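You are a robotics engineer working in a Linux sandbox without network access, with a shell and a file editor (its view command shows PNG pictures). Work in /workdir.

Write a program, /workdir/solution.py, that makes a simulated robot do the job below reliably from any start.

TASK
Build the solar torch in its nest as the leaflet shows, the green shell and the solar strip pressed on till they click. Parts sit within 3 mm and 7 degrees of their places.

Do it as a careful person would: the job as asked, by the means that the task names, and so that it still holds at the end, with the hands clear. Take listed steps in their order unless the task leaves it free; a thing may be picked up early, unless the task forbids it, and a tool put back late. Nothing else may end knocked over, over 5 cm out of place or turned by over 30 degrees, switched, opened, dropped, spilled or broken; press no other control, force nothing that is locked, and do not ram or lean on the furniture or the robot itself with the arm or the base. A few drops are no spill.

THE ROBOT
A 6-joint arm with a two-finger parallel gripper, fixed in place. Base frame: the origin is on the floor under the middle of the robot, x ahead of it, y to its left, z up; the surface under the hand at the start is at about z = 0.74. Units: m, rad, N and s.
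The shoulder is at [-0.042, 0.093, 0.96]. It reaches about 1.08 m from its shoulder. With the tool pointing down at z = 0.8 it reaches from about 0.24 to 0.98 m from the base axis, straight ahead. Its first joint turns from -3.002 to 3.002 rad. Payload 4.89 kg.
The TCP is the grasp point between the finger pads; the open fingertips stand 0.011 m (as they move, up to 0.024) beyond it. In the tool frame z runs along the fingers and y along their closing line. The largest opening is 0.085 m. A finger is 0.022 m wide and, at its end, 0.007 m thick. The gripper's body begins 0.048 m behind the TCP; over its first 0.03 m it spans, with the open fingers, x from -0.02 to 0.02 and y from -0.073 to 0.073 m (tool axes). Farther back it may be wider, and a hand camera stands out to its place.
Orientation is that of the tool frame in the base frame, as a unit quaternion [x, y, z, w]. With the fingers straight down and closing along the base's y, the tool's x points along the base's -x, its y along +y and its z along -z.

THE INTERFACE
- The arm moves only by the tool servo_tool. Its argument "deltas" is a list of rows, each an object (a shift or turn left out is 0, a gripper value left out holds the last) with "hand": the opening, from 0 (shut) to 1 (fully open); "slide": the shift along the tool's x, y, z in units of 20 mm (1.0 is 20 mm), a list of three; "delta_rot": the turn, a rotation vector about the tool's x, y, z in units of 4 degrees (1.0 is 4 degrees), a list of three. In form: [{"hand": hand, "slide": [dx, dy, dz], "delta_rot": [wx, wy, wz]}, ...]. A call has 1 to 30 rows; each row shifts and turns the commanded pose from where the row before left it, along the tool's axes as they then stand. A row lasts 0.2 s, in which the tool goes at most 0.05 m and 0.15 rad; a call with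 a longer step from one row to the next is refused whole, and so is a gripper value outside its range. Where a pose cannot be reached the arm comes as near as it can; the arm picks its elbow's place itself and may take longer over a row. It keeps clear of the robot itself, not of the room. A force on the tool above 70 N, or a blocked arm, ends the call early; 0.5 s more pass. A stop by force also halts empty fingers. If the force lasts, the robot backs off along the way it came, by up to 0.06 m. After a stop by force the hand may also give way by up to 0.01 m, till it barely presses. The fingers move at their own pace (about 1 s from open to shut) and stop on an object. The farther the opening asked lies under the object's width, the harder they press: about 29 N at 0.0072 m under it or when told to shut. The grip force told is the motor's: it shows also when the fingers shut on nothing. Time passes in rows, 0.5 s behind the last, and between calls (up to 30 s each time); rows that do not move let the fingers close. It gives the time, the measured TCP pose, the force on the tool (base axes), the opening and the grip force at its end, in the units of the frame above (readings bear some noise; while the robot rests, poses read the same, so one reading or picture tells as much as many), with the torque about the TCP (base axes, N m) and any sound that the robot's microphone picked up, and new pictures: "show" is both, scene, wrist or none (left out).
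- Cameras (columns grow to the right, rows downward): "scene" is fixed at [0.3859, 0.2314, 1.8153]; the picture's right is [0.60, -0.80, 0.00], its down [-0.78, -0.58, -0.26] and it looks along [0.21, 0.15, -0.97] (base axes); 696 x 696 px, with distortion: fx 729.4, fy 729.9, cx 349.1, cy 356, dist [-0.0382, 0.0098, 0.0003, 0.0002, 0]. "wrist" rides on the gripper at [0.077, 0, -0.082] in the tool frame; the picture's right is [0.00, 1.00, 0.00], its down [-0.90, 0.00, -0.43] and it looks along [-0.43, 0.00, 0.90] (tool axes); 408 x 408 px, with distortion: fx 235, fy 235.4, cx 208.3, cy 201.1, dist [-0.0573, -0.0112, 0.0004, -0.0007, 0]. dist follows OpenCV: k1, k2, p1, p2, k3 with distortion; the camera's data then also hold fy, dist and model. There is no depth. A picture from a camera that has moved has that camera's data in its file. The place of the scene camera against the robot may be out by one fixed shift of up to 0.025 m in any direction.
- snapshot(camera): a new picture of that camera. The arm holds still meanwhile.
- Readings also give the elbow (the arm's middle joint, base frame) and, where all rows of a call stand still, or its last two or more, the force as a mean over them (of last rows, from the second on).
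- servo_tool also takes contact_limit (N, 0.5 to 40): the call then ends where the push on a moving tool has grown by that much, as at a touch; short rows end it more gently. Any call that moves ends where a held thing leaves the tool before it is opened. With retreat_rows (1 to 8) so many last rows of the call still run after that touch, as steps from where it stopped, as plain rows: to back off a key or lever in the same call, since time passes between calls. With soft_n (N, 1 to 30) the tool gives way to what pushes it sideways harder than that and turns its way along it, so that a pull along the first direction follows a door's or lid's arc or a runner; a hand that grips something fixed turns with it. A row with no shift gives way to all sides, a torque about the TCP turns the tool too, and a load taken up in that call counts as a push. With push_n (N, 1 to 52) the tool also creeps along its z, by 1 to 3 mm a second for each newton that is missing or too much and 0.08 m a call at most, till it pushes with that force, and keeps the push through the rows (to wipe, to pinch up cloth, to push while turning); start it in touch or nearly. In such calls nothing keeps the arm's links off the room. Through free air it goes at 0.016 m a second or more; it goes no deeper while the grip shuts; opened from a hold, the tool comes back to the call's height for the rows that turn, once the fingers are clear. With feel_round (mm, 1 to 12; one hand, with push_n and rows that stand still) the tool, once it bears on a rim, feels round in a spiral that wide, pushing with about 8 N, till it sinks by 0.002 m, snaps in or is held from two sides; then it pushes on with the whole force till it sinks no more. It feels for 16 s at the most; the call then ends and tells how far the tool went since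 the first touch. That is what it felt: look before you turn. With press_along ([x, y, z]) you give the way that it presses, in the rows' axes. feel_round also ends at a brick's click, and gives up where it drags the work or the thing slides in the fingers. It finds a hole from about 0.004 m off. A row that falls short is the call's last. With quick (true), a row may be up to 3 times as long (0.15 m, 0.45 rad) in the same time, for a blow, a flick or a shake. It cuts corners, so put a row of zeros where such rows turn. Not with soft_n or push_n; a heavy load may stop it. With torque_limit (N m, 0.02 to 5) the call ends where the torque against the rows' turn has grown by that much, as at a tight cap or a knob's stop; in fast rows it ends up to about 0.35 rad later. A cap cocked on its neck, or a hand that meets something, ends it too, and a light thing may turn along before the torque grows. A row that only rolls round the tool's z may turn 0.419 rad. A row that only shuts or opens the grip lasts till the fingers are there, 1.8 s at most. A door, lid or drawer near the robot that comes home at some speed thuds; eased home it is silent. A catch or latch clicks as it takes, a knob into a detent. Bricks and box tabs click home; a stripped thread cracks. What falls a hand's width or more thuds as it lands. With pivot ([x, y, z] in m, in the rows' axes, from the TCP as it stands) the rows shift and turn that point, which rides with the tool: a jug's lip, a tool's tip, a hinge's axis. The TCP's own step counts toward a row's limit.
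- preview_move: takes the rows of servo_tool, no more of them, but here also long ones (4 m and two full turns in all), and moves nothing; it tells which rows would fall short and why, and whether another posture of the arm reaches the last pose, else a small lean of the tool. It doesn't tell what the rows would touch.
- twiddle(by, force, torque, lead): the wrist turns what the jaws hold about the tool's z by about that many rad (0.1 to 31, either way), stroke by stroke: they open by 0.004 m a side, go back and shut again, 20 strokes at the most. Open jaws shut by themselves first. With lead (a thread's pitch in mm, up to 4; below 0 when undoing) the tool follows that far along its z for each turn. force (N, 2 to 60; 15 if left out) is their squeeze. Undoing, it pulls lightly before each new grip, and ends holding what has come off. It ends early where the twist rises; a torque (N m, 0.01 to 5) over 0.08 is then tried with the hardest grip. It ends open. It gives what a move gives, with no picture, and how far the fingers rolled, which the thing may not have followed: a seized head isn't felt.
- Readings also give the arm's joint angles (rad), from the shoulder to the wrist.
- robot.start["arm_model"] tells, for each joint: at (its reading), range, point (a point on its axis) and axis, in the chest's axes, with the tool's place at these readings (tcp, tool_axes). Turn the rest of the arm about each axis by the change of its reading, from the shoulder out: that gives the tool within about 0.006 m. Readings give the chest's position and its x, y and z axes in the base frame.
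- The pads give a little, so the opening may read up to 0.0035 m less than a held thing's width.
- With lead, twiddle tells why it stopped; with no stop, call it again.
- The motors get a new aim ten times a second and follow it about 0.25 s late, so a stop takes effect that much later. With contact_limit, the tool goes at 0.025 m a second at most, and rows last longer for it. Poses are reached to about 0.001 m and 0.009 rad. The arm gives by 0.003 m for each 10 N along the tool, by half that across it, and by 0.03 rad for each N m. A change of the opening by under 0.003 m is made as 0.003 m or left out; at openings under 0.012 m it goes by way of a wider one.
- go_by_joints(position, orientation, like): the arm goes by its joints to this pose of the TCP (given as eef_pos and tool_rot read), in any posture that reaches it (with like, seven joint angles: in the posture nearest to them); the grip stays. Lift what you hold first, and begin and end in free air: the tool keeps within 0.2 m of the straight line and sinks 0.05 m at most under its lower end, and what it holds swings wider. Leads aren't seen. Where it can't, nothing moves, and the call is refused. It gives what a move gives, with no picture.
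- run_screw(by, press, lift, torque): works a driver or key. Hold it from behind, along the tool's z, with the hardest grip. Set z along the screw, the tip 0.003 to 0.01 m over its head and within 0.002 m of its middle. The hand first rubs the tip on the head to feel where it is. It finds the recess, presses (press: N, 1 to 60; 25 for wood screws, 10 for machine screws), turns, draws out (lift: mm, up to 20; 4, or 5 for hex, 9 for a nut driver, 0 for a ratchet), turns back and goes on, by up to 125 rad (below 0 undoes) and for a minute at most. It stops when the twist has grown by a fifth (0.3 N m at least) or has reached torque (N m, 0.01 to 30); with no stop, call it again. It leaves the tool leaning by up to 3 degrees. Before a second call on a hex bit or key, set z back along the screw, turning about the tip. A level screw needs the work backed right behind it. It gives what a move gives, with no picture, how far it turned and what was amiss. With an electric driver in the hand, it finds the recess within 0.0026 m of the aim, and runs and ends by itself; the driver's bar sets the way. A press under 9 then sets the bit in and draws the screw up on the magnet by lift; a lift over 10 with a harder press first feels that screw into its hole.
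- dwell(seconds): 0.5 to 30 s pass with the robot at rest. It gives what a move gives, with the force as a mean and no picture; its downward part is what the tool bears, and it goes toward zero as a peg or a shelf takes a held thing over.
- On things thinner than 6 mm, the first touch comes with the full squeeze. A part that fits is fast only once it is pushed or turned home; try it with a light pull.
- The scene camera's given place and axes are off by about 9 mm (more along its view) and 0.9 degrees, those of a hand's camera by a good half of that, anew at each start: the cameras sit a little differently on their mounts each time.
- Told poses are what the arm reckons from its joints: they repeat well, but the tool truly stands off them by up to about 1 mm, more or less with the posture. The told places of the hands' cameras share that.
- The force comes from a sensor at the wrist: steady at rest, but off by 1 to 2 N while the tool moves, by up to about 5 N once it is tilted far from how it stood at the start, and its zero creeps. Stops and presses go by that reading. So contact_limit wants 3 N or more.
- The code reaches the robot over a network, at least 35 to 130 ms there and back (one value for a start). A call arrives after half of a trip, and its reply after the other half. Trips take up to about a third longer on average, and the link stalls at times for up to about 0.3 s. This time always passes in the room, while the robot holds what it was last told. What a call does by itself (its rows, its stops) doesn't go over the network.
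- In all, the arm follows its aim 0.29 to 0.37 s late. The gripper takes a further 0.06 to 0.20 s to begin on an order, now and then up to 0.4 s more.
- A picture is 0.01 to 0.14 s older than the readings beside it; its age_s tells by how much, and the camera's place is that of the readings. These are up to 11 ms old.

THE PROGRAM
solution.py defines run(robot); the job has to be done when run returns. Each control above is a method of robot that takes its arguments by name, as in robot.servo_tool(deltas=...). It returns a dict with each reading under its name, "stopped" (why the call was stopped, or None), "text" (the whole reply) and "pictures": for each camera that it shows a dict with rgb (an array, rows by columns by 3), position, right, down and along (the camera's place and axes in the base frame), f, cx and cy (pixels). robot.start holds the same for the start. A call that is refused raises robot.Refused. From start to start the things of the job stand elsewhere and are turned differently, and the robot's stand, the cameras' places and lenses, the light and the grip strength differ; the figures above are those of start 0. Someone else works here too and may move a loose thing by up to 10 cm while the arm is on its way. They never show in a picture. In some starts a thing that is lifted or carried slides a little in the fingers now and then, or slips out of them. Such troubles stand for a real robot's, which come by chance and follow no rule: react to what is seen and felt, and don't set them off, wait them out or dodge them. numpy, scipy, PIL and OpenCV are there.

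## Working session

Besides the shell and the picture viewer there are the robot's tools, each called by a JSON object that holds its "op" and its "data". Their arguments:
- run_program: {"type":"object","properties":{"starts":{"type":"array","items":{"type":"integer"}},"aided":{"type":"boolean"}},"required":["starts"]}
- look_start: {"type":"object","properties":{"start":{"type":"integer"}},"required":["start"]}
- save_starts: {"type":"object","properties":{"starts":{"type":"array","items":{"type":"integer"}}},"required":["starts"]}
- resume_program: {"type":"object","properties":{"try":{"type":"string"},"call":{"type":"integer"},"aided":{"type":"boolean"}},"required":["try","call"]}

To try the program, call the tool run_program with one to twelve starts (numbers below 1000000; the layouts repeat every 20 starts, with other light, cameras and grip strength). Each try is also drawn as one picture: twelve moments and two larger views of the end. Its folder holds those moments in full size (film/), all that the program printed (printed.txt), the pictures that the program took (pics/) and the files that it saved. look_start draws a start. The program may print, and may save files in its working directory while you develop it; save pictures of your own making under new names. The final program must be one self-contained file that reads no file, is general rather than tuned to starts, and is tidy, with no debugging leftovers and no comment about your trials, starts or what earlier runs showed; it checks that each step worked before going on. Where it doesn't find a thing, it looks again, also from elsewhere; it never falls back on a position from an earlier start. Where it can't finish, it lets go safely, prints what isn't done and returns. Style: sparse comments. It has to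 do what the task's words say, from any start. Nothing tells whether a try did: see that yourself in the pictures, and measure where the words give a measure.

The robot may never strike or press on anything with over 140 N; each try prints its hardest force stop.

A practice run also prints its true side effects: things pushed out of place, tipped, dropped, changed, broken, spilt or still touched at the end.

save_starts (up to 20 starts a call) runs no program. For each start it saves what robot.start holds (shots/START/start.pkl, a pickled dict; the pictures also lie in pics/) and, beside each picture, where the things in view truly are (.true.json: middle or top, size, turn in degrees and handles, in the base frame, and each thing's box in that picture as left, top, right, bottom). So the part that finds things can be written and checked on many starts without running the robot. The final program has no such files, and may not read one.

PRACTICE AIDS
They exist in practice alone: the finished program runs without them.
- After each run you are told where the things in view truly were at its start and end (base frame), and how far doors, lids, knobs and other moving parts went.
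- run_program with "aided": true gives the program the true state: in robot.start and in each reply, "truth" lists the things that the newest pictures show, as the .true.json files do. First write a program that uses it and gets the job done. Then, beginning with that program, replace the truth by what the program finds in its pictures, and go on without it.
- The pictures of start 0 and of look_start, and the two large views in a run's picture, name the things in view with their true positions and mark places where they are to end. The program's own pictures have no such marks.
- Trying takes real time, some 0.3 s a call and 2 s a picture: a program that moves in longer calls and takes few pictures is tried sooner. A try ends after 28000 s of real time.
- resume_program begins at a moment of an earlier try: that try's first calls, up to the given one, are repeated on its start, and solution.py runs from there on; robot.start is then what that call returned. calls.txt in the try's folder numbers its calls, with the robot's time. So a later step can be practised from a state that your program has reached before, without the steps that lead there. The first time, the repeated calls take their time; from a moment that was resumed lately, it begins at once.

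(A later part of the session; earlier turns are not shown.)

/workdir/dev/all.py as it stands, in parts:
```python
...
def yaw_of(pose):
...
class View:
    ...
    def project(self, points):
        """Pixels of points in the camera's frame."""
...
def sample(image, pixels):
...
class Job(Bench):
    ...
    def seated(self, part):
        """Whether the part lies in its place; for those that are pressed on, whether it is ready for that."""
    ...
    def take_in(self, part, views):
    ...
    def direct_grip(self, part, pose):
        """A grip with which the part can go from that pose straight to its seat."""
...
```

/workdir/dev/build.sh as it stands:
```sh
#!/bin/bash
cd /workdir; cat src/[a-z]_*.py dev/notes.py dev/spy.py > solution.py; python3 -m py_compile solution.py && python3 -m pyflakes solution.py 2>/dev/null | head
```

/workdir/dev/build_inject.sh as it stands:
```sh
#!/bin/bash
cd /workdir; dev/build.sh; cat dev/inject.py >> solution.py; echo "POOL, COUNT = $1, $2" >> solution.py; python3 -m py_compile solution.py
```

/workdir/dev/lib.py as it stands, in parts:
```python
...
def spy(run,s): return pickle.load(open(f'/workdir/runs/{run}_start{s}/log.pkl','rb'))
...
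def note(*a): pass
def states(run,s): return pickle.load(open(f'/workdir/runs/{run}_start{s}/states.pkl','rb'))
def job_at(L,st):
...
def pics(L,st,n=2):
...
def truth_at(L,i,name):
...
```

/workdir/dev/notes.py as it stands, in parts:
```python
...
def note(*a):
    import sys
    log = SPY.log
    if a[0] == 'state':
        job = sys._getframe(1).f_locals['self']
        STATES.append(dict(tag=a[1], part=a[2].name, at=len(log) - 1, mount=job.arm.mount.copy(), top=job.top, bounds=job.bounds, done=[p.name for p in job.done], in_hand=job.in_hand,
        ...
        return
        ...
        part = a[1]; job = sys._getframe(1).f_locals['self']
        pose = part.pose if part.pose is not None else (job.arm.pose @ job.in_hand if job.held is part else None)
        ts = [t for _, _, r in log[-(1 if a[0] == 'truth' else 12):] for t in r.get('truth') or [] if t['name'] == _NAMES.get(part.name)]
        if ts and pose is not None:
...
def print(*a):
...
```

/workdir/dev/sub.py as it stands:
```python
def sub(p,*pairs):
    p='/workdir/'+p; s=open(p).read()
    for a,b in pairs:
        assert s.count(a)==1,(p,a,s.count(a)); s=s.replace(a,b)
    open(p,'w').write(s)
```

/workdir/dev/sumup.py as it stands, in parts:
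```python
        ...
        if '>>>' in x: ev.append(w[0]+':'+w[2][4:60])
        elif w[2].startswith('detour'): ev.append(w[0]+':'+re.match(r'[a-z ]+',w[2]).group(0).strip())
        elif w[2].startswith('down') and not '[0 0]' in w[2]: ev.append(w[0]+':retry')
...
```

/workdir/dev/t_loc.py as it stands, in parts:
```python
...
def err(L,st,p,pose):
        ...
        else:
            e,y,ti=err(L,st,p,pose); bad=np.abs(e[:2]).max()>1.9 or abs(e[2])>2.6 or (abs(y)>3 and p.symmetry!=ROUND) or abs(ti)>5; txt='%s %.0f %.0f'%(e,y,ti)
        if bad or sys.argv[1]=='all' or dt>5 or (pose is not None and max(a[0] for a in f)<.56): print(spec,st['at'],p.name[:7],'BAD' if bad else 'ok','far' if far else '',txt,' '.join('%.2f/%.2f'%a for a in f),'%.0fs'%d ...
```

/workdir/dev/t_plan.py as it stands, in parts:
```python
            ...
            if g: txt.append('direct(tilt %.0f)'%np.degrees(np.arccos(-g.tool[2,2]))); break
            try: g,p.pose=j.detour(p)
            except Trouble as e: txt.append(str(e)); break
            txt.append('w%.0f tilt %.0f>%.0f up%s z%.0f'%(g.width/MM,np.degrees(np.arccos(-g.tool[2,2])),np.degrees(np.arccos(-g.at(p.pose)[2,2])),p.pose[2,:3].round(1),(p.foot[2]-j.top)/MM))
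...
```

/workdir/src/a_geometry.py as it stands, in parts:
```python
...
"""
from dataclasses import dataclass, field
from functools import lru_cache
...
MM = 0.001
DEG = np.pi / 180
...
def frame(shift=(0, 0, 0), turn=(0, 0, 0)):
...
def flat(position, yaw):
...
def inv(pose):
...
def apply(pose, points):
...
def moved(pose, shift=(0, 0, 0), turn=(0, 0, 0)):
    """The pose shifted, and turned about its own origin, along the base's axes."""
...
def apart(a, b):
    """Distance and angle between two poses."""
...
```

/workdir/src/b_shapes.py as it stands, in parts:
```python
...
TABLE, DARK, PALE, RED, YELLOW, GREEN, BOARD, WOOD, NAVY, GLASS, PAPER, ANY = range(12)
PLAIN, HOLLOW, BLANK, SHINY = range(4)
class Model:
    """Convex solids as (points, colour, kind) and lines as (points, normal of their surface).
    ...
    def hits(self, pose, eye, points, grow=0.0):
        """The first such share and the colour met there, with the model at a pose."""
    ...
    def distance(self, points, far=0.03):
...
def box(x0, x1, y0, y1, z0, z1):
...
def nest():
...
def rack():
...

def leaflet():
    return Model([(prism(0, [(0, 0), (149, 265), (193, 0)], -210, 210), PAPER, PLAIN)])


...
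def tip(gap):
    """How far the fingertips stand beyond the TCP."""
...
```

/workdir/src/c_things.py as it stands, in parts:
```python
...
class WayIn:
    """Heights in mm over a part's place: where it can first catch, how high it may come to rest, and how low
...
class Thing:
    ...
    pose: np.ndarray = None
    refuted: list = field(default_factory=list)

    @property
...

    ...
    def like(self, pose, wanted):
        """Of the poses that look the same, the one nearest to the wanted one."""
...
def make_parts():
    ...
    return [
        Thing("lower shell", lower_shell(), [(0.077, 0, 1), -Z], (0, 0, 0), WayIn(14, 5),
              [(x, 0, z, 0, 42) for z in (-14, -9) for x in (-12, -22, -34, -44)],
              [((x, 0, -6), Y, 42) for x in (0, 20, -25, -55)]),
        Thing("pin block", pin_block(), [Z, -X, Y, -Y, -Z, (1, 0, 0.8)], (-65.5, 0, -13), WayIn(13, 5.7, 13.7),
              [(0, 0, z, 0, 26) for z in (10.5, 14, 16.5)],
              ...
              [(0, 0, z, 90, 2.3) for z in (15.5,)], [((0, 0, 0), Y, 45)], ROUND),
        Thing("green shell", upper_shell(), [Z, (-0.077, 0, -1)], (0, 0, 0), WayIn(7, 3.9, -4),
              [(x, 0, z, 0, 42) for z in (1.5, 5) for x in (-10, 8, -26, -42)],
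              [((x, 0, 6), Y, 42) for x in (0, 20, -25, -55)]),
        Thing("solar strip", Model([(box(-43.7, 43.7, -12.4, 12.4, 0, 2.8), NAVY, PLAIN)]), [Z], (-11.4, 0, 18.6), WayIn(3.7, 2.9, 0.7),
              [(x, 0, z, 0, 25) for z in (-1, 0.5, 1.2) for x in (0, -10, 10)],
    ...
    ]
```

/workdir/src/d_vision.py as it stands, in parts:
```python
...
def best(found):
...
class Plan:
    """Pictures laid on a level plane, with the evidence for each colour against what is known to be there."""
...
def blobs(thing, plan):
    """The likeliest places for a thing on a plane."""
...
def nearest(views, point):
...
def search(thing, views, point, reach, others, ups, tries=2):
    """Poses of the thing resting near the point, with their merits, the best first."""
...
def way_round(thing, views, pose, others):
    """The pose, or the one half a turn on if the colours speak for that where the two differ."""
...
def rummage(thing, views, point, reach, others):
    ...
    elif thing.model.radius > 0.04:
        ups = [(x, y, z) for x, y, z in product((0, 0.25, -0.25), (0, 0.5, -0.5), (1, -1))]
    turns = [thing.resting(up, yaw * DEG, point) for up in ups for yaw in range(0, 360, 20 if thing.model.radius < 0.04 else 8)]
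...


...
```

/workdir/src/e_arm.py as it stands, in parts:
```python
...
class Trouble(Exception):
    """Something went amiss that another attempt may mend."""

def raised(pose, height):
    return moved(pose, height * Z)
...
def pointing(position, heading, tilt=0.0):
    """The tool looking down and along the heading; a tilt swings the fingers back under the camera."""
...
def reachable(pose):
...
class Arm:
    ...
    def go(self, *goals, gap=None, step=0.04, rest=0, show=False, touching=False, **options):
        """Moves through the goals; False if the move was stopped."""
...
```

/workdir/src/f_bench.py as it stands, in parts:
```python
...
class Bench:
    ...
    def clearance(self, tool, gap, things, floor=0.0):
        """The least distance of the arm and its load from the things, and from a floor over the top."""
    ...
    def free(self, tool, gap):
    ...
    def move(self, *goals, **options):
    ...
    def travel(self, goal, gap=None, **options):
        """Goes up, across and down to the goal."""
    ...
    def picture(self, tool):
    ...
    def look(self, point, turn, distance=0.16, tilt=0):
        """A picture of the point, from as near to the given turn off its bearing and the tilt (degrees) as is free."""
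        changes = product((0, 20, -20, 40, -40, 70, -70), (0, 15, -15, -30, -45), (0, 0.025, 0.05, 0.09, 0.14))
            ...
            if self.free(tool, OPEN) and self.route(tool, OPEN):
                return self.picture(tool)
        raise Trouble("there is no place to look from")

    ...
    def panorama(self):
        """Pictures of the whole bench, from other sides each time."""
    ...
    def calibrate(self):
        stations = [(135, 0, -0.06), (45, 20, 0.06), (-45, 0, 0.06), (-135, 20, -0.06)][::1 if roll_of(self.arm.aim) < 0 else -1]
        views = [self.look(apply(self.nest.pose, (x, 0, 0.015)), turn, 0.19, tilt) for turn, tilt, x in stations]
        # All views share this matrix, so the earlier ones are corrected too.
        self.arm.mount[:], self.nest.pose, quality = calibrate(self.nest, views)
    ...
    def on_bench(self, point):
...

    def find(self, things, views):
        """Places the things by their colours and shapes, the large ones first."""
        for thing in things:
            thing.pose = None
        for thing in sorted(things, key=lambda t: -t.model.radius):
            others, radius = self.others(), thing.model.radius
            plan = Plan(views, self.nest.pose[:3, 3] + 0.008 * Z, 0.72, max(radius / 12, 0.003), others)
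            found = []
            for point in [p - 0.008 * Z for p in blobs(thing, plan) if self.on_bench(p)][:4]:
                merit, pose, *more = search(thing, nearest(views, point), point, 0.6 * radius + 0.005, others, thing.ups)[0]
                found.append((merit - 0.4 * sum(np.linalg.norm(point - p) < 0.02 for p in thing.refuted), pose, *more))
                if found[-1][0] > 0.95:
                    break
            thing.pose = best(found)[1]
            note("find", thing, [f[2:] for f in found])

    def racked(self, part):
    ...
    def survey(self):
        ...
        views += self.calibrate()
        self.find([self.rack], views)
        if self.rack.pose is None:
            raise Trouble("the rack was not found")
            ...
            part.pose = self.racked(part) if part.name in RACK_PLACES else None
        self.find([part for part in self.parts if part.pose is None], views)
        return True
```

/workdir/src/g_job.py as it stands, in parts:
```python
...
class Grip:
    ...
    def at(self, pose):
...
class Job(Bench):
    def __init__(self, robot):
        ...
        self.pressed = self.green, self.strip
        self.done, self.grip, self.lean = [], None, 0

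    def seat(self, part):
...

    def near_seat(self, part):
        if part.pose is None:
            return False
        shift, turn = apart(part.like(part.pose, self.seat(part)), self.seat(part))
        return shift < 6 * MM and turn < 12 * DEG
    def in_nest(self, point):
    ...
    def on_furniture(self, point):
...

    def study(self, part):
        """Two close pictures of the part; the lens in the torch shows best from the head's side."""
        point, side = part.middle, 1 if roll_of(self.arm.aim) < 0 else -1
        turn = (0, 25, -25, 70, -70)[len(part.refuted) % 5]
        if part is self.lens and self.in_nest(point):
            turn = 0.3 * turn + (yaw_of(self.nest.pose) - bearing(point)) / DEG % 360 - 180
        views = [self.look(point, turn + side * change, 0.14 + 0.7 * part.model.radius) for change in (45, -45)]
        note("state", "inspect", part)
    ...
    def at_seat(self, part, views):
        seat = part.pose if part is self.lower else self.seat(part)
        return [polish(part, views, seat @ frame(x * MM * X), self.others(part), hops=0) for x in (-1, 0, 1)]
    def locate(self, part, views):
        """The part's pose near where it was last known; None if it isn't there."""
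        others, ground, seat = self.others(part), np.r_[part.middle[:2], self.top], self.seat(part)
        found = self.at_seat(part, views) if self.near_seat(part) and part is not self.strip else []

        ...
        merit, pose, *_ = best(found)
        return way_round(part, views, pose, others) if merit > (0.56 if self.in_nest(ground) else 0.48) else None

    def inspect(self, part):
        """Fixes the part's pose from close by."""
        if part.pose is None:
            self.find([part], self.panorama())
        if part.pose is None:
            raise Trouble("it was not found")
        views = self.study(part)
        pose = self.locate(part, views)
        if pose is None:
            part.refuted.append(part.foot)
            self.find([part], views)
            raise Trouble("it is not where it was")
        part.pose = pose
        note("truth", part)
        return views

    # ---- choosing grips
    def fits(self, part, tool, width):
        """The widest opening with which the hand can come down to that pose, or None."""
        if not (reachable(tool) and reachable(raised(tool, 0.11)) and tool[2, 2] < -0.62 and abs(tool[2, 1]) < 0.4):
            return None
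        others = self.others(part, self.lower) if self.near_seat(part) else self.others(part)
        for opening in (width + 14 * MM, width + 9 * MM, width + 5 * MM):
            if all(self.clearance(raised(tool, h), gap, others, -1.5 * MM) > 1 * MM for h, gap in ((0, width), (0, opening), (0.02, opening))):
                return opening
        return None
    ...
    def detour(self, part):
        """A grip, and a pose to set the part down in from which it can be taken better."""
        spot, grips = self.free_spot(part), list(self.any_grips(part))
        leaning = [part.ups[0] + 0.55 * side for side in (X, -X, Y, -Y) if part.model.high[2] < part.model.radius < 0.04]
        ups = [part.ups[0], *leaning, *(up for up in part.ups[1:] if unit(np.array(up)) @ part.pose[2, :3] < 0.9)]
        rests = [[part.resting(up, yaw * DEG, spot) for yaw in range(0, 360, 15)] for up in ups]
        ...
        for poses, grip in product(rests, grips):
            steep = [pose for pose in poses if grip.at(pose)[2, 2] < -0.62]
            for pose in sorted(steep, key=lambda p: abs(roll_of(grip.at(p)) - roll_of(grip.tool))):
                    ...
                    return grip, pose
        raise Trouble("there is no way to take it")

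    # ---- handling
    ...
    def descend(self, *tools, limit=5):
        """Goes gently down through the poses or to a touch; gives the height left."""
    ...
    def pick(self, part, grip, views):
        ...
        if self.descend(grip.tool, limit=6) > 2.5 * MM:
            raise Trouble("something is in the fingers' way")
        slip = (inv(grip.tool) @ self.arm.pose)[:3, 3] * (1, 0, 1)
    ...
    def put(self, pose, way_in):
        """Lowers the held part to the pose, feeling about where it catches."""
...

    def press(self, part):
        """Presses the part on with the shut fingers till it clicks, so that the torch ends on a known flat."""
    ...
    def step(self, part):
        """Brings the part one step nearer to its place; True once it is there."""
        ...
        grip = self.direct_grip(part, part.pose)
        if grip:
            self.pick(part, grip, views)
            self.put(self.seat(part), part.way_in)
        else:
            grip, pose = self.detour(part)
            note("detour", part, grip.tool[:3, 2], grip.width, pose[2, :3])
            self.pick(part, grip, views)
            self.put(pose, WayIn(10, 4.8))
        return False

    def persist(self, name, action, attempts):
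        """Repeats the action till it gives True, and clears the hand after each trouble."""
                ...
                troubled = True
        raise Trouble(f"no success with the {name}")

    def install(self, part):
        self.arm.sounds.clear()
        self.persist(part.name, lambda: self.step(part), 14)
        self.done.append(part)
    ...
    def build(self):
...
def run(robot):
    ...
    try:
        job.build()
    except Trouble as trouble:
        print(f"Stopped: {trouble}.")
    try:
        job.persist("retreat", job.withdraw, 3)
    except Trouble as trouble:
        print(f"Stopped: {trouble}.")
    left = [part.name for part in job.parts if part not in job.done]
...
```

```bash
cd /workdir; cp -r src /tmp/src_018; python3 - <<'E'
import sys; sys.path.insert(0,'dev')
from sub import sub
sub('src/b_shapes.py',('''def leaflet():''','''def solar_strip():
    return Model([(box(-43.7, 43.7, -12.4, 12.4, 0, 2.8), NAVY, PLAIN), (box(-43, 43, -11.7, 11.7, 0, 0.5), DARK, BLANK)])


def leaflet():'''))
sub('src/c_things.py',('[(0.077, 0, 1), -Z]','[(0.077, 0, 1)]'),('[Z, (-0.077, 0, -1)]','[Z]'),
('[Z, -X, Y, -Y, -Z, (1, 0, 0.8)]','[Z, -X, Y, -Y, X, -Z, (1, 0, -0.78)]'),
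('Model([(box(-43.7, 43.7, -12.4, 12.4, 0, 2.8), NAVY, PLAIN)]), [Z],','solar_strip(), [Z, -Z],'))
sub('src/d_vision.py',('''        ups = [(x, y, z) for x, y, z in product((0, 0.25, -0.25), (0, 0.5, -0.5), (1, -1))]''',
'''        ups = [(x, y, up[2]) for x, y, up in product((0, 0.25, -0.25), (0, 0.5, -0.5), thing.ups)]'''))
sub('src/e_arm.py',('''def raised(''','''class Failure(Exception):
    """The job can't be finished."""


def raised('''))
sub('src/f_bench.py',
('''        """A picture of the point, from as near to the given turn off its bearing and the tilt (degrees) as is free."""''',
 '''        """One picture of the point or none, from as near to the turn off its bearing and the tilt (degrees) as is free."""'''),
('''                return self.picture(tool)
        raise Trouble("there is no place to look from")''','''                return [self.picture(tool)]
        return []'''),
('''        views = [self.look(apply(self.nest.pose, (x, 0, 0.015)), turn, 0.19, tilt) for turn, tilt, x in stations]
''','''        views = [v for turn, tilt, x in stations for v in self.look(apply(self.nest.pose, (x, 0, 0.015)), turn, 0.19, tilt)]
        if len(views) < 3:
            raise Trouble("the nest can't be seen from close by")
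'''),
('''    def find(self, things, views):
        """Places the things by their colours and shapes, the large ones first."""
        for thing in things:
            thing.pose = None
        for thing in sorted(things, key=lambda t: -t.model.radius):
            others, radius = self.others(), thing.model.radius
            plan = Plan(views, self.nest.pose[:3, 3] + 0.008 * Z, 0.72, max(radius / 12, 0.003), others)
            found = []
            for point in [p - 0.008 * Z for p in blobs(thing, plan) if self.on_bench(p)][:4]:
                merit, pose, *more = search(thing, nearest(views, point), point, 0.6 * radius + 0.005, others, thing.ups)[0]
                found.append((merit - 0.4 * sum(np.linalg.norm(point - p) < 0.02 for p in thing.refuted), pose, *more))
                if found[-1][0] > 0.95:
                    break
            thing.pose = best(found)[1]
            note("find", thing, [f[2:] for f in found])
''','''    def find(self, thing, views, refuted=()):
        """The thing's likeliest pose on the bench by its colours and shape, or None."""
        others, radius, found = self.others(thing), thing.model.radius, []
        plan = Plan(views, self.nest.pose[:3, 3] + 0.008 * Z, 0.72, max(radius / 12, 0.003), others)
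        for point in [p - 0.008 * Z for p in blobs(thing, plan) if self.on_bench(p)][:4 + len(refuted)]:
            merit, pose, *more = search(thing, nearest(views, point), point, 0.6 * radius + 0.005, others, thing.ups)[0]
            found.append((merit - 0.4 * sum(np.linalg.norm(point - p) < 0.02 for p in refuted), pose, *more))
            if found[-1][0] > 0.95:
                break
        note("find", thing, [f[2:] for f in found])
        return best(found)[1]
'''),
('''        self.find([self.rack], views)
''','''        self.rack.pose = self.find(self.rack, views)
'''),
('''        self.find([part for part in self.parts if part.pose is None], views)
''','''        for part in sorted((part for part in self.parts if part.pose is None), key=lambda p: -p.model.radius):
            part.pose = self.find(part, views)
'''))
sub('src/c_things.py',('''    refuted: list = field(default_factory=list)
''',''))
sub('src/a_geometry.py',('import dataclass, field','import dataclass'))
sub('src/g_job.py',
('''        self.done, self.grip, self.lean = [], None, 0''','''        self.done, self.grip, self.lean, self.bumps = [], None, 0, 0'''),
('''    def near_seat(self, part):
        if part.pose is None:
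            return False
        shift, turn = apart(part.like(part.pose, self.seat(part)), self.seat(part))''','''    def near_seat(self, part, pose=None):
        pose = part.pose if pose is None else pose
        if pose is None:
            return False
        shift, turn = apart(part.like(pose, self.seat(part)), self.seat(part))'''),
('''    def study(self, part):''','''    def study(self, part, turn=0):'''),
('''        turn = (0, 25, -25, 70, -70)[len(part.refuted) % 5]
''',''),
('''        views = [self.look(point, turn + side * change, 0.14 + 0.7 * part.model.radius) for change in (45, -45)]''',
 '''        views = [v for change in (45, -45) for v in self.look(point, turn + side * change, 0.14 + 0.7 * part.model.radius)]'''),
('''        seat = part.pose if part is self.lower else self.seat(part)''','''        seat = part.pose if part is self.lower and self.near_seat(part) else self.seat(part)'''),
('''        found = self.at_seat(part, views) if self.near_seat(part) and part is not self.strip else []''',
 '''        found = self.at_seat(part, views) if self.in_nest(ground) and part is not self.strip else []'''),
('''        return way_round(part, views, pose, others) if merit > (0.56 if self.in_nest(ground) else 0.48) else None''',
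 '''        cluttered = self.in_nest(ground) and not self.near_seat(part, pose)
        return way_round(part, views, pose, others) if merit > (0.56 if cluttered else 0.48) else None'''),
('''        """Fixes the part's pose from close by."""
        if part.pose is None:
            self.find([part], self.panorama())
        if part.pose is None:
            raise Trouble("it was not found")
        views = self.study(part)
        pose = self.locate(part, views)
        if pose is None:
            part.refuted.append(part.foot)
            self.find([part], views)
            raise Trouble("it is not where it was")
        part.pose = pose
        note("truth", part)
        return views
''','''        """Fixes the part's pose from close by; failing that, looks round about, all over, in its seat, and from other sides."""
        known, views, refuted = part.pose, [], []
        guesses = (lambda: known,
                   lambda: self.find(part, views, refuted) if views else None,
                   lambda: self.find(part, self.panorama(), refuted),
                   lambda: self.seat(part))
        for turn, guess in product((0, 25, -25, 70, -70), guesses):
            part.pose = guess()
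            if part.pose is not None:
                views = self.study(part, turn)
                pose = self.locate(part, views) if views else None
                if pose is not None:
                    part.pose = pose
                    note("truth", part)
                    return views
                note(">>> not there", part)
                refuted.append(part.foot)
        part.pose = None
        raise Failure(f"the {part.name} was not found")
'''),
('''        for opening in (width + 14 * MM, width + 9 * MM, width + 5 * MM):
            if all(self.clearance(raised(tool, h), gap, others, -1.5 * MM) > 1 * MM for h, gap in ((0, width), (0, opening), (0.02, opening))):
                return opening''','''        margin = max(1, 2 * self.bumps - 1) * MM
        for opening in (width + 14 * MM, width + 9 * MM, width + 5 * MM):
            stages = (0, width), (0, opening), (0.02, opening)
            if all(self.clearance(raised(tool, h), gap, others, -0.5 * MM - margin) > margin for h, gap in stages):
                return opening'''),
('''tool[2, 2] < -0.62 and abs(tool[2, 1]) < 0.4''','''tool[2, 2] < -0.4 and abs(tool[2, 1]) < 0.4'''),
('''        """A grip, and a pose to set the part down in from which it can be taken better."""''',
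 '''        """A grip, and a pose to set the part down in from which it can be taken better; or None."""'''),
('''        ups = [part.ups[0], *leaning,''','''        leaning += [0.3 * Z + side for side in (X, -X) if part is self.strip]
        ups = [part.ups[0], *leaning,'''),
('''            steep = [pose for pose in poses if grip.at(pose)[2, 2] < -0.62]''','''            steep = [pose for pose in poses if grip.at(pose)[2, 2] < (-0.4 if part is self.strip else -0.62)]'''),
('''        raise Trouble("there is no way to take it")
''','''        return None
'''),
('''            raise Trouble("something is in the fingers' way")''','''            self.bumps += 1
            raise Trouble("something is in the fingers' way")'''),
('''    def press(self, part):''','''    def drag(self, part):
        """Draws a part that the fingers can't get round into the open, with the shut fingertips on its top."""
        others, skin, above = self.others(part), apply(raised(part.pose, 2 * MM), part.model.skin(5 * MM)), part.middle + Z
        top = above - Z * part.model.hits(part.pose, above, [part.middle], 0.5 * MM)[0][0]

        def room(shift):
            return sum(min(t.model.distance(apply(inv(t.pose), skin + shift / k)) for t in others) * k for k in (1, 2, 5))

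        shifts = sorted((0.05 * flat(Z, yaw * DEG)[:3, 0] for yaw in range(0, 360, 30)), key=room, reverse=True)
        for shift, tilt, yaw in product(shifts[:4], (0, 15, -15, 30, -30), range(0, 360, 15)):
            tool = pointing(top, yaw * DEG, tilt * DEG) @ frame((np.sign(tilt) * 8 * MM, 0, -tip(0)))
            poses = raised(tool, 0.11), raised(tool, 0.02), tool, moved(tool, shift / 2), moved(tool, shift)
            if all(reachable(pose) and self.clearance(pose, 0, others) > 1.5 * MM for pose in poses):
                self.travel(raised(tool, 0.015), 0.0, rest=3)
                self.descend(raised(tool, -0.005), limit=4)
                note("drag", part, shift / MM, tilt, (self.arm.pose - tool)[:3, 3] / MM)
                self.arm.go(moved(self.arm.aim, shift), step=0.004, push_n=5, touching=True)
                self.arm.aim, part.pose, self.bumps = self.arm.pose, moved(part.pose, shift), 0
                return self.move(raised(self.arm.aim, 0.02), step=0.01)
        raise Trouble("there is no way to take it")

    def press(self, part):'''),
('''        if grip:
            self.pick(part, grip, views)
            self.put(self.seat(part), part.way_in)
        else:
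            grip, pose = self.detour(part)
            note("detour", part, grip.tool[:3, 2], grip.width, pose[2, :3])
            self.pick(part, grip, views)
            self.put(pose, WayIn(10, 4.8))
        return False''','''        if grip:
            self.pick(part, grip, views)
            self.put(self.seat(part), part.way_in)
        elif plan := self.detour(part):
            grip, pose = plan
            note("detour", part, grip.tool[:3, 2], grip.width, pose[2, :3])
            self.pick(part, grip, views)
            self.put(pose, WayIn(10, 4.8 if self.on_furniture(pose[:3, 3]) else 9))
        else:
            self.drag(part)
        return False'''),
('''        raise Trouble(f"no success with the {name}")''','''        raise Failure(f"no success with the {name}")'''),
('''        self.arm.sounds.clear()
        self.persist(part.name, lambda: self.step(part), 14)''','''        self.arm.sounds, self.bumps = [], 0
        self.persist(part.name, lambda: self.step(part), 18)'''),
('''        job.build()
    except Trouble as trouble:
        print(f"Stopped: {trouble}.")
    try:
        job.persist("retreat", job.withdraw, 3)
    except Trouble as trouble:
        print(f"Stopped: {trouble}.")''','''        job.build()
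    except Failure as failure:
        print(f"Stopped: {failure}.")
    try:
        job.persist("retreat", job.withdraw, 3)
    except Failure as failure:
        print(f"Stopped: {failure}.")'''))
sub('dev/t_plan.py',('''            try: g,p.pose=j.detour(p)
            except Trouble as e: txt.append(str(e)); break''','''            plan=j.detour(p)
            if not plan: txt.append('none'); break
            g,p.pose=plan'''))
E
python3 --version; python3 dev/t_plan.py 2 "solar strip" "pin block" | cut -c1-220
```

```text
Python 3.13.15
solar strip [0. 0. 1.] direct(tilt 0) 0s
solar strip [-0. -0. -1.] w25 tilt 45>62 up[1.  0.  0.3] z-0 | direct(tilt 0) 5s
pin block [0. 0. 1.] direct(tilt 0) 0s
pin block [-1. -0. -0.] w21 tilt 45>45 up[0. 1. 0.] z-0 | w19 tilt 45>47 up[0. 0. 1.] z-0 | direct(tilt 0) 3s
pin block [0. 1. 0.] w19 tilt 45>47 up[0. 0. 1.] z-0 | direct(tilt 0) 1s
pin block [-0. -1. -0.] w19 tilt 45>47 up[0. 0. 1.] z-0 | direct(tilt 0) 1s
pin block [1. 0. 0.] w26 tilt 45>45 up[0. 0. 1.] z-0 | direct(tilt 0) 2s
pin block [-0. -0. -1.] w26 tilt 45>45 up[-1.  0.  0.] z-0 | w26 tilt 45>45 up[0. 0. 1.] z-0 | direct(tilt 0) 2s
pin block [ 1.    0.   -0.78] w26 tilt 0>38 up[1. 0. 0.] z-0 | w26 tilt 45>45 up[0. 0. 1.] z-0 | direct(tilt 0) 2s
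```

```bash
cd /workdir; cat > dev/t_case.py <<'E'
import sys,lib; from lib import *
from t_loc import err
out=[]; lib.note=lambda *a: out.append(a)
for spec in sys.argv[1:]:
    run,s,at=spec.split('/'); L=spy(run,s); st=[x for x in states(run,s) if x['at']==int(at)][-1]; j=job_at(L,st); p=j.by[st['part']]; vs=pics(L,st); j.lean=3
    t0=time.time(); j.take_in(p,vs); pose=j.locate(p,vs); f=out[-1][2]
    if pose is None:
        q=j.find(p,vs,[p.foot]); print(spec,p.name,'none',' '.join('%.2f/%.2f'%a for a in f),'find',None if q is None else err(L,st,p,q)); continue
    p.pose=pose; e=err(L,st,p,pose); txt='seated' if j.seated(p) else 'direct' if j.direct_grip(p,pose) else 'detour' if j.detour(p) else ''
    if not txt:
        class A(Exception): pass
        def tr(goal,*a,**k): raise A(goal)
        j.travel=tr
        try: j.drag(p)
        except A as a: import traceback; fr=a.__traceback__.tb_next.tb_frame.f_locals; txt='drag %s tilt %s'%(fr['shift']@j.nest.pose[:3,:3]/MM,fr['tilt'])
        except Trouble as a: txt=str(a)
    print(spec,p.name,e[0],'%.0f %.0f'%e[1:],' '.join('%.2f/%.2f'%a for a in f),txt,'at',np.round(apply(inv(j.nest.pose),p.middle)/MM),'%.0fs'%(time.time()-t0),flush=True)
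E
python3 dev/t_case.py 019/53/210 019/55/115 019/60/87 019/58/166 019/59/132 > /tmp/a.txt & python3 dev/t_case.py 019/61/99 019/57/200 019/57/27 019/58/51 019/52/114 > /tmp/b.txt; wait; cat /tmp/a.txt /tmp/b.txt | cut -c1-250
```

```text
019/53/210 solar strip [0.3  1.05 0.5 ] 0 0 0.82/0.68 0.82/0.28 drag [ 0.01 50.   -0.21] tilt 0 at [185.  14.   2.] 9s
019/55/115 switch [-1.17  1.03  0.7 ] -23 -0 0.56/0.59 0.56/0.59 0.36/0.60 drag [-43.41 -24.81  -0.1 ] tilt 0 at [-56. 151.   7.] 6s
019/60/87 switch [-0.36 -0.03  0.24] -0 1 0.29/0.00 0.45/0.00 0.45/0.00 0.23/0.37 0.58/0.59 0.47/0.58 0.45/0.56 0.41/0.55 drag [12.91 48.3  -0.06] tilt 0 at [11. 48. 19.] 11s
019/58/166 battery [-0.85 -0.49  0.64] 0 -2 0.51/0.57 0.57/0.54 0.58/0.54 seated at [-32.  -0.  39.] 1s
019/59/132 lens [0.31 0.76 0.03] -54 0 0.72/0.47 0.34/0.52 0.35/0.45 seated at [79. -0. 40.] 1s
019/61/99 switch [0.34 0.17 0.53] -0 1 0.50/0.22 0.50/0.22 0.44/0.23 0.51/0.22 0.50/0.22 0.55/0.22 0.55/0.23 0.53/0.23 0.51/0.24 0.32/0.00 0.14/0.00 seated at [32.  2. 38.] 11s
019/57/200 solar strip [ 0.   -0.05 -0.08] -1 -0 0.64/0.76 detour at [ 295. -108.    2.] 8s
019/57/27 lower shell [-0.01  0.25 -2.02] -0 -0 0.69/0.71 0.21/0.65 0.15/0.48 direct at [-155.  -75.    9.] 5s
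019/58/51 pin block [ 0.   -0.41  0.  ] 1 -0 0.69/0.80 0.40/0.78 0.28/0.76 detour at [  66. -100.    9.] 3s
019/52/114 lamp cup [0.61 0.35 0.15] -10 1 0.78/0.53 0.35/0.59 0.28/0.58 detour at [128. -19.  15.] 14s
```

```bash
cd /workdir; python3 - <<'E'
import sys; sys.path.insert(0,'dev')
from sub import sub
sub('dev/notes.py',("""        pose = part.pose if part.pose is not None else (job.arm.pose @ job.in_hand if job.held is part else None)""",
"""        pose = part.pose if part.pose is not None else (job.arm.pose @ job.in_hand if job.held is part else None)
        if a[0] == 'find': pose = best(sys._getframe(1).f_locals['found'])[1]"""))
sub('dev/sumup.py',("elif w[2].startswith('detour')","elif w[2].startswith(('detour','drag'))"))
E
dev/build_inject.sh '["lower shell","pin block","battery","switch","lamp cup","lens","green shell","solar strip"]' 3
```

```text
(no output)
```

{"op": "run_program", "data": {"starts": [52,53,55,57,58,59,60,61,62,63], "aided": true}}

```text
start 52: the program ran to its end; ended at 582 s after 212 calls; force stops 0; side effects: none; picture: runs/020_start52/film.png
truly, at the start (base frame, m): lower shell middle [0.35, 0.441, 0.75], turned -16.0 degrees; charging pin block middle [0.726, -0.058, 0.751], turned -40.0 degrees; torch battery middle [0.56, 0.167, 0.751], turned -38.0 degrees; circuit board middle [0.898, -0.025, 0.747], turned -80.0 degrees; switch block middle [0.65, 0.385, 0.75], turned 18.0 degrees; lamp cup middle [0.743, 0.103, 0.771], turned -135.0 degrees; round lens middle [0.699, 0.147, 0.771], turned -45.0 degrees; upper shell middle [0.446, 0.606, 0.754], turned -119.0 degrees; solar strip middle [0.812, 0.034, 0.76], turned -45.0 degrees
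truly, at the end (base frame, m): lower shell middle [0.6, 0.302, 0.767], turned -45.0 degrees; upper shell middle [0.6, 0.303, 0.794], turned -45.0 degrees; solar strip middle [0.592, 0.312, 0.798], turned -45.0 degrees; leaflet middle [0.823, 0.476, 0.873], turned -46.0 degrees
lower shell: INJECT lower shell left the tool
switch: it has been moved
lamp cup: INJECT lamp cup left the tool
solar strip: INJECT solar strip left the tool
The torch is built.

start 53: the program ran to its end; ended at 654 s after 240 calls; force stops 0; side effects: none; picture: runs/020_start53/film.png
truly, at the start (base frame, m): lower shell middle [0.013, 0.549, 0.75], turned -2.0 degrees; charging pin block middle [0.126, 0.669, 0.751], turned 14.0 degrees; torch battery middle [0.463, 0.403, 0.751], turned 67.0 degrees; circuit board middle [0.14, 0.38, 0.747], turned -105.0 degrees; switch block middle [0.167, 0.659, 0.75], turned 103.0 degrees; lamp cup middle [0.453, 0.498, 0.771], turned -90.0 degrees; round lens middle [0.39, 0.498, 0.771], turned 0.0 degrees; upper shell middle [-0.111, 0.687, 0.754], turned -122.0 degrees; solar strip middle [0.55, 0.498, 0.76], turned 0.0 degrees
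truly, at the end (base frame, m): lower shell middle [0.211, 0.539, 0.767], turned 0.0 degrees; round lens middle [0.289, 0.538, 0.779], turned 49.0 degrees; upper shell middle [0.211, 0.538, 0.794], turned -1.0 degrees; solar strip middle [0.199, 0.538, 0.798], turned 180.0 degrees; leaflet middle [0.228, 0.819, 0.873], turned 1.0 degrees
pin block: INJECT pin block left the tool
battery: INJECT battery left the tool
solar strip: INJECT solar strip left the tool
solar strip: stopped in row 2: the held thing left the tool; the commanded pose is now the measured one
The torch is built.

start 55: the program ran to its end; ended at 587 s after 220 calls; force stops 0; side effects: none; picture: runs/020_start55/film.png
truly, at the start (base frame, m): lower shell middle [0.503, -0.023, 0.75], turned -104.0 degrees; charging pin block middle [0.718, -0.652, 0.751], turned -144.0 degrees; torch battery middle [0.615, -0.701, 0.751], turned -6.0 degrees; circuit board middle [0.451, -0.457, 0.747], turned 14.0 degrees; switch block middle [0.711, -0.223, 0.75], turned -4.0 degrees; lamp cup middle [0.548, -0.553, 0.771], turned 180.0 degrees; round lens middle [0.548, -0.49, 0.771], turned -90.0 degrees; upper shell middle [0.617, 0.026, 0.754], turned -78.0 degrees; solar strip middle [0.548, -0.647, 0.76], turned -95.0 degrees
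truly, at the end (base frame, m): upper shell middle [0.588, -0.309, 0.794], turned -90.0 degrees; solar strip middle [0.588, -0.298, 0.798], turned -90.0 degrees; leaflet middle [0.872, -0.239, 0.873], turned -88.0 degrees
pin block: INJECT pin block left the tool
switch: INJECT switch left the tool
lens: INJECT lens left the tool
The torch is built.

start 57: the program ran to its end; ended at 727 s after 275 calls; force stops 0; side effects: none; picture: runs/020_start57/film.png
truly, at the start (base frame, m): lower shell middle [0.412, 0.371, 0.75], turned -51.0 degrees; charging pin block middle [0.723, 0.318, 0.751], turned 110.0 degrees; torch battery middle [0.465, 0.229, 0.751], turned -21.0 degrees; circuit board middle [0.868, 0.188, 0.747], turned 175.0 degrees; switch block middle [0.571, 0.445, 0.75], turned -72.0 degrees; lamp cup middle [0.743, 0.103, 0.771], turned -135.0 degrees; round lens middle [0.699, 0.147, 0.771], turned -45.0 degrees; upper shell middle [0.482, 0.506, 0.754], turned 63.0 degrees; solar strip middle [0.812, 0.034, 0.76], turned -45.0 degrees
truly, at the end (base frame, m): lower shell middle [0.599, 0.302, 0.767], turned -45.0 degrees; upper shell middle [0.599, 0.302, 0.794], turned -45.0 degrees; solar strip middle [0.591, 0.31, 0.798], turned -45.0 degrees; leaflet middle [0.812, 0.49, 0.873], turned -46.0 degrees
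lower shell: INJECT lower shell left the tool
switch: it does not go in
lamp cup: INJECT lamp cup left the tool
solar strip: INJECT solar strip left the tool
The torch is built.

start 58: the program ran to its end; ended at 781 s after 284 calls; force stops 0; side effects: none; picture: runs/020_start58/film.png
truly, at the start (base frame, m): lower shell middle [0.13, 0.457, 0.75], turned -4.0 degrees; charging pin block middle [0.529, 0.387, 0.751], turned 129.0 degrees; torch battery middle [0.275, 0.452, 0.751], turned 36.0 degrees; circuit board middle [0.547, 0.613, 0.747], turned 141.0 degrees; switch block middle [0.132, 0.563, 0.75], turned -30.0 degrees; lamp cup middle [0.553, 0.548, 0.771], turned -90.0 degrees; round lens middle [0.49, 0.548, 0.771], turned 0.0 degrees; upper shell middle [-0.006, 0.63, 0.754], turned -76.0 degrees; solar strip middle [0.65, 0.548, 0.76], turned 0.0 degrees
truly, at the end (base frame, m): lower shell middle [0.311, 0.587, 0.767], turned 0.0 degrees; upper shell middle [0.311, 0.589, 0.794], turned 0.0 degrees; solar strip middle [0.299, 0.589, 0.798], turned 180.0 degrees; leaflet middle [0.413, 0.765, 0.873], turned -1.0 degrees
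pin block: INJECT pin block left the tool
battery: INJECT battery left the tool
lamp cup: INJECT lamp cup left the tool
solar strip: stopped in row 12: the held thing left the tool; the commanded pose is now the measured one
The torch is built.

start 59: the program ran to its end; ended at 496 s after 190 calls; force stops 0; side effects: none; picture: runs/020_start59/film.png
truly, at the start (base frame, m): lower shell middle [0.668, 0.078, 0.75], turned -112.0 degrees; charging pin block middle [0.737, -0.194, 0.751], turned -119.0 degrees; torch battery middle [0.729, -0.361, 0.751], turned 2.0 degrees; circuit board middle [0.51, -0.274, 0.747], turned -100.0 degrees; switch block middle [0.518, -0.065, 0.75], turned -90.0 degrees; lamp cup middle [0.548, -0.453, 0.771], turned 180.0 degrees; round lens middle [0.548, -0.39, 0.771], turned -90.0 degrees; upper shell middle [0.419, -0.218, 0.754], turned 108.0 degrees; solar strip middle [0.547, -0.556, 0.76], turned -89.0 degrees; leaflet middle [0.877, -0.21, 0.873], turned -90.0 degrees
truly, at the end (base frame, m): lower shell middle [0.589, -0.211, 0.767], turned -90.0 degrees; upper shell middle [0.588, -0.211, 0.794], turned -90.0 degrees; solar strip middle [0.587, -0.199, 0.798], turned -90.0 degrees; leaflet middle [0.877, -0.21, 0.873], turned -90.0 degrees
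lower shell: INJECT lower shell left the tool
lens: INJECT lens left the tool
green shell: INJECT green shell left the tool
The torch is built.

start 60: the program ran to its end; ended at 825 s after 278 calls; force stops 0; side effects: none; picture: runs/020_start60/film.png
truly, at the start (base frame, m): lower shell middle [0.568, 0.514, 0.75], turned -34.0 degrees; charging pin block middle [0.792, 0.212, 0.751], turned 149.0 degrees; torch battery middle [0.726, 0.336, 0.751], turned 118.0 degrees; circuit board middle [0.721, 0.454, 0.747], turned 61.0 degrees; switch block middle [0.661, 0.409, 0.75], turned -132.0 degrees; lamp cup middle [0.743, 0.173, 0.771], turned -135.0 degrees; round lens middle [0.699, 0.218, 0.771], turned -45.0 degrees; upper shell middle [0.506, 0.736, 0.754], turned 87.0 degrees; solar strip middle [0.818, 0.103, 0.76], turned -45.0 degrees
truly, at the end (base frame, m): lower shell middle [0.599, 0.373, 0.767], turned -45.0 degrees; upper shell middle [0.6, 0.374, 0.794], turned -45.0 degrees; solar strip middle [0.592, 0.383, 0.798], turned -45.0 degrees; leaflet middle [0.867, 0.519, 0.873], turned -44.0 degrees
pin block: the fingers did not close on it
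battery: stopped in row 17: the held thing left the tool; the commanded pose is now the measured one
switch: INJECT switch left the tool
lamp cup: INJECT lamp cup left the tool
solar strip: INJECT solar strip left the tool
solar strip: the fingers did not close on it
The torch is built.

start 61: the program ran to its end; ended at 919 s after 318 calls; force stops 0; side effects: none; picture: runs/020_start61/film.png
truly, at the start (base frame, m): lower shell middle [0.534, 0.526, 0.75], turned -58.0 degrees; charging pin block middle [0.756, 0.413, 0.751], turned -110.0 degrees; torch battery middle [0.724, 0.119, 0.751], turned 115.0 degrees; circuit board middle [0.827, 0.283, 0.747], turned -18.0 degrees; switch block middle [0.603, 0.304, 0.75], turned 65.0 degrees; lamp cup middle [0.814, 0.173, 0.771], turned -135.0 degrees; round lens middle [0.769, 0.218, 0.771], turned -45.0 degrees; upper shell middle [0.485, 0.351, 0.754], turned -63.0 degrees; solar strip middle [0.882, 0.105, 0.76], turned -45.0 degrees
truly, at the end (base frame, m): lower shell middle [0.67, 0.373, 0.767], turned -45.0 degrees; upper shell middle [0.671, 0.374, 0.794], turned -46.0 degrees; solar strip middle [0.663, 0.383, 0.798], turned 135.0 degrees; leaflet middle [0.871, 0.576, 0.873], turned -44.0 degrees
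pin block: INJECT pin block left the tool
pin block: stopped in row 1: the held thing left the tool; the commanded pose is now the measured one
lamp cup: INJECT lamp cup left the tool
solar strip: INJECT solar strip left the tool
solar strip: stopped in row 28: the held thing left the tool; the commanded pose is now the measured one
The torch is built.

start 62: the program ran to its end; ended at 616 s after 217 calls; force stops 0; side effects: none; picture: runs/020_start62/film.png
truly, at the start (base frame, m): lower shell middle [0.792, 0.124, 0.75], turned -97.0 degrees; charging pin block middle [0.981, -0.454, 0.751], turned 26.0 degrees; torch battery middle [0.591, -0.171, 0.751], turned 116.0 degrees; circuit board middle [0.691, -0.362, 0.747], turned 46.0 degrees; switch block middle [0.595, 0.229, 0.75], turned -175.0 degrees; lamp cup middle [0.748, -0.353, 0.771], turned 180.0 degrees; round lens middle [0.748, -0.29, 0.771], turned -90.0 degrees; upper shell middle [0.905, 0.048, 0.754], turned -100.0 degrees; solar strip middle [0.748, -0.45, 0.76], turned -90.0 degrees
truly, at the end (base frame, m): lower shell middle [0.787, -0.11, 0.767], turned -90.0 degrees; round lens middle [0.787, -0.187, 0.779], turned -65.0 degrees; upper shell middle [0.786, -0.11, 0.794], turned -90.0 degrees; solar strip middle [0.786, -0.098, 0.798], turned -90.0 degrees; leaflet middle [1.07, -0.119, 0.873], turned -88.0 degrees
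switch: INJECT switch left the tool
lamp cup: INJECT lamp cup left the tool
green shell: INJECT green shell left the tool
The torch is built.

start 63: the program ran to its end; ended at 1294 s after 362 calls; force stops 0; side effects: none; picture: runs/020_start63/film.png
truly, at the start (base frame, m): lower shell middle [0.474, 0.016, 0.75], turned -110.0 degrees; charging pin block middle [0.462, -0.249, 0.751], turned -111.0 degrees; torch battery middle [0.688, -0.457, 0.751], turned 161.0 degrees; circuit board middle [0.51, -0.269, 0.747], turned -7.0 degrees; switch block middle [0.747, 0.033, 0.75], turned -23.0 degrees; lamp cup middle [0.548, -0.503, 0.771], turned 180.0 degrees; round lens middle [0.548, -0.44, 0.771], turned -90.0 degrees; upper shell middle [0.637, 0.004, 0.754], turned -59.0 degrees; solar strip middle [0.549, -0.595, 0.76], turned -83.0 degrees
truly, at the end (base frame, m): lower shell middle [0.589, -0.261, 0.767], turned -90.0 degrees; charging pin block middle [0.589, -0.191, 0.778], turned -90.0 degrees; torch battery middle [0.589, -0.228, 0.778], turned -91.0 degrees; circuit board middle [0.588, -0.267, 0.784], turned -91.0 degrees; switch block middle [0.588, -0.292, 0.777], turned -90.0 degrees; lamp cup middle [0.588, -0.32, 0.779], turned 15.0 degrees; round lens middle [0.588, -0.338, 0.779], turned -175.0 degrees; upper shell middle [0.358, -0.32, 0.749], turned -91.0 degrees; solar strip middle [0.549, -0.595, 0.76], turned -83.0 degrees; leaflet middle [0.87, -0.275, 0.873], turned -86.0 degrees
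lower shell: INJECT lower shell left the tool
lens: INJECT lens left the tool
green shell: INJECT green shell left the tool
green shell: it does not go in
green shell: it has been moved
Stopped: the green shell was not found.
Not fitted: green shell, solar strip
```

```bash
cd /workdir; python3 dev/sumup.py 020 | cut -c1-420; python3 dev/final.py 020; cat > /tmp/sym.py <<'E'
import sys; sys.path.insert(0,'/workdir/dev')
from lib import *
def rect(v,P,x0,x1,y0,y1,z,res):
    xs=np.arange(x0,x1,res); ys=np.arange(y1,y0,-res); g=np.stack([*np.meshgrid(xs,ys),np.full((len(ys),len(xs)),z)],-1)*MM
    px=v.project(apply(inv(v.pose)@P,g.reshape(-1,3))).reshape(len(ys),len(xs),2); return sample(v.rgb.astype(np.float32),px)
acc={'solar strip':[],'switch':[]}
for s in range(40,52):
    L=spy('018',s)
    for st in states('018',s):
        if st['tag']!='hover' or st['part'] not in acc: continue
        j=job_at(L,st); p=j.by[st['part']]; t=truth_at(L,st['at'],p.name); P=p.pose
        if abs((yaw_of(P)/DEG-t['yaw']+180)%360-180)>90: P=P@frame(turn=np.pi*Z)
        for v in pics(L,st,3)[:2]:
            acc[p.name].append(rect(v,P,-50,50,-16,16,2.8,.125) if p is j.strip else rect(v,P,-16,16,-16,16,19.5,.125))
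im=np.hstack([np.mean(a,0) for a in acc.values()]); cv2.imwrite('/tmp/see.png',(255*(im[...,::-1].clip(0,255)/255)**.6).astype(np.uint8))
E
python3 /tmp/sym.py
```

```text
020_start52 t582 grips 12 ['shell', 'cup', 'strip'] 21:lower shell: INJECT lower shell left the tool | 88:switch: it has been moved | 92:not there switch | 117:lamp cup: INJECT lamp cup left the tool | 185:solar strip: INJECT solar strip left the tool | 190:not there solar strip | 212:The torch is built.
020_start53 t654 grips 15 ['block', 'battery', 'strip'] 36:pin block: INJECT pin block left the tool | 41:detour pin block | 77:battery: INJECT battery left the tool | 192:solar strip: INJECT solar strip left the tool | 197:detour solar strip | 215:solar strip: stopped in row 2: the held thing left the t | 240:The torch is built.
020_start55 t587 grips 13 ['block', 'switch', 'lens'] 28:detour pin block | 36:pin block: INJECT pin block left the tool | 41:detour pin block | 107:switch: INJECT switch left the tool | 150:lens: INJECT lens left the tool | 220:The torch is built.
020_start57 t727 grips 15 ['shell', 'switch', 'cup', 'strip'] 22:lower shell: INJECT lower shell left the tool | 98:retry | 101:retry | 104:retry | 107:retry | 110:retry | 113:retry | 116:retry | 119:retry | 120:switch: it does not go in | 165:lamp cup: INJECT lamp cup left the tool | 170:not there lamp cup | 237:solar strip: INJECT solar strip left the tool | 242:detour solar strip | 275:The torch is built.
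020_start58 t781 grips 18 ['block', 'cup', 'strip'] 37:pin block: INJECT pin block left the tool | 42:detour pin block | 55:detour pin block | 68:detour pin block | 82:detour pin block | 95:detour pin block | 131:battery: INJECT battery left the tool | 176:lamp cup: INJECT lamp cup left the tool | 181:detour lamp cup | 257:solar strip: stopped in row 12: the held thing left the  | 262:not there solar strip | 284:The 
020_start59 t496 grips 11 ['shell'] 22:lower shell: INJECT lower shell left the tool | 125:lens: INJECT lens left the tool | 142:green shell: INJECT green shell left the tool | 190:The torch is built.
020_start60 t825 grips 15 ['block', 'battery', 'switch', 'strip'] 34:pin block: the fingers did not close on it | 38:detour pin block | 72:battery: stopped in row 17: the held thing left the tool | 77:not there battery | 79:detour battery | 92:detour battery | 144:switch: INJECT switch left the tool | 172:lamp cup: INJECT lamp cup left the tool | 227:solar strip: INJECT solar strip left the tool | 236:drag solar stri
020_start61 t919 grips 19 ['block', 'cup', 'strip'] 36:pin block: INJECT pin block left the tool | 41:detour pin block | 54:detour pin block | 67:detour pin block | 74:pin block: stopped in row 1: the held thing left the too | 79:detour pin block | 92:detour pin block | 174:lamp cup: INJECT lamp cup left the tool | 179:detour lamp cup | 258:solar strip: INJECT solar strip left the tool | 266:drag solar strip | 274:dr
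020_start62 t616 grips 13 ['shell', 'block', 'cup'] 29:detour pin block | 95:switch: INJECT switch left the tool | 110:lamp cup: INJECT lamp cup left the tool | 115:detour lamp cup | 169:green shell: INJECT green shell left the tool | 217:The torch is built.
020_start63 t1294 grips 12 ['shell', 'lens'] 22:lower shell: INJECT lower shell left the tool | 42:not there pin block | 127:lens: INJECT lens left the tool | 132:detour lens | 173:green shell: INJECT green shell left the tool | 178:not there green shell | 180:not there green shell | 189:not there green shell | 191:not there green shell | 204:retry | 207:retry | 210:retry | 213:retry | 216:retry | 219:retry | 222:ret
020_start52 blo 1 bat 1 boa 2 swi 1 cup 2 len 2 she 1 str 3
020_start53 blo 1 bat 0 boa 1 swi 1 cup 1 len 1 she 1 str 2
020_start55 blo 1 bat 0 boa 1 swi 1 cup 0 len 1 she 1 str 2
020_start57 blo 1 bat 1 boa 1 swi 1 cup 1 len 1 she 0 str 2
020_start58 blo 1 bat 1 boa 2 swi 1 cup 2 len 2 she 2 str 3
020_start59 blo 2 bat 1 boa 1 swi 1 cup 2 len 2 she 1 str 3
020_start60 blo 1 bat 1 boa 2 swi 1 cup 2 len 2 she 1 str 3
020_start61 blo 1 bat 1 boa 2 swi 1 cup 1 len 1 she 1 str 3
020_start62 blo 1 bat 1 boa 1 swi 2 cup 1 len 2 she 1 str 2
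020_start63 blo 1 bat 0 boa 1 swi 1 cup 2 len 2 she 243/4 str 350
```

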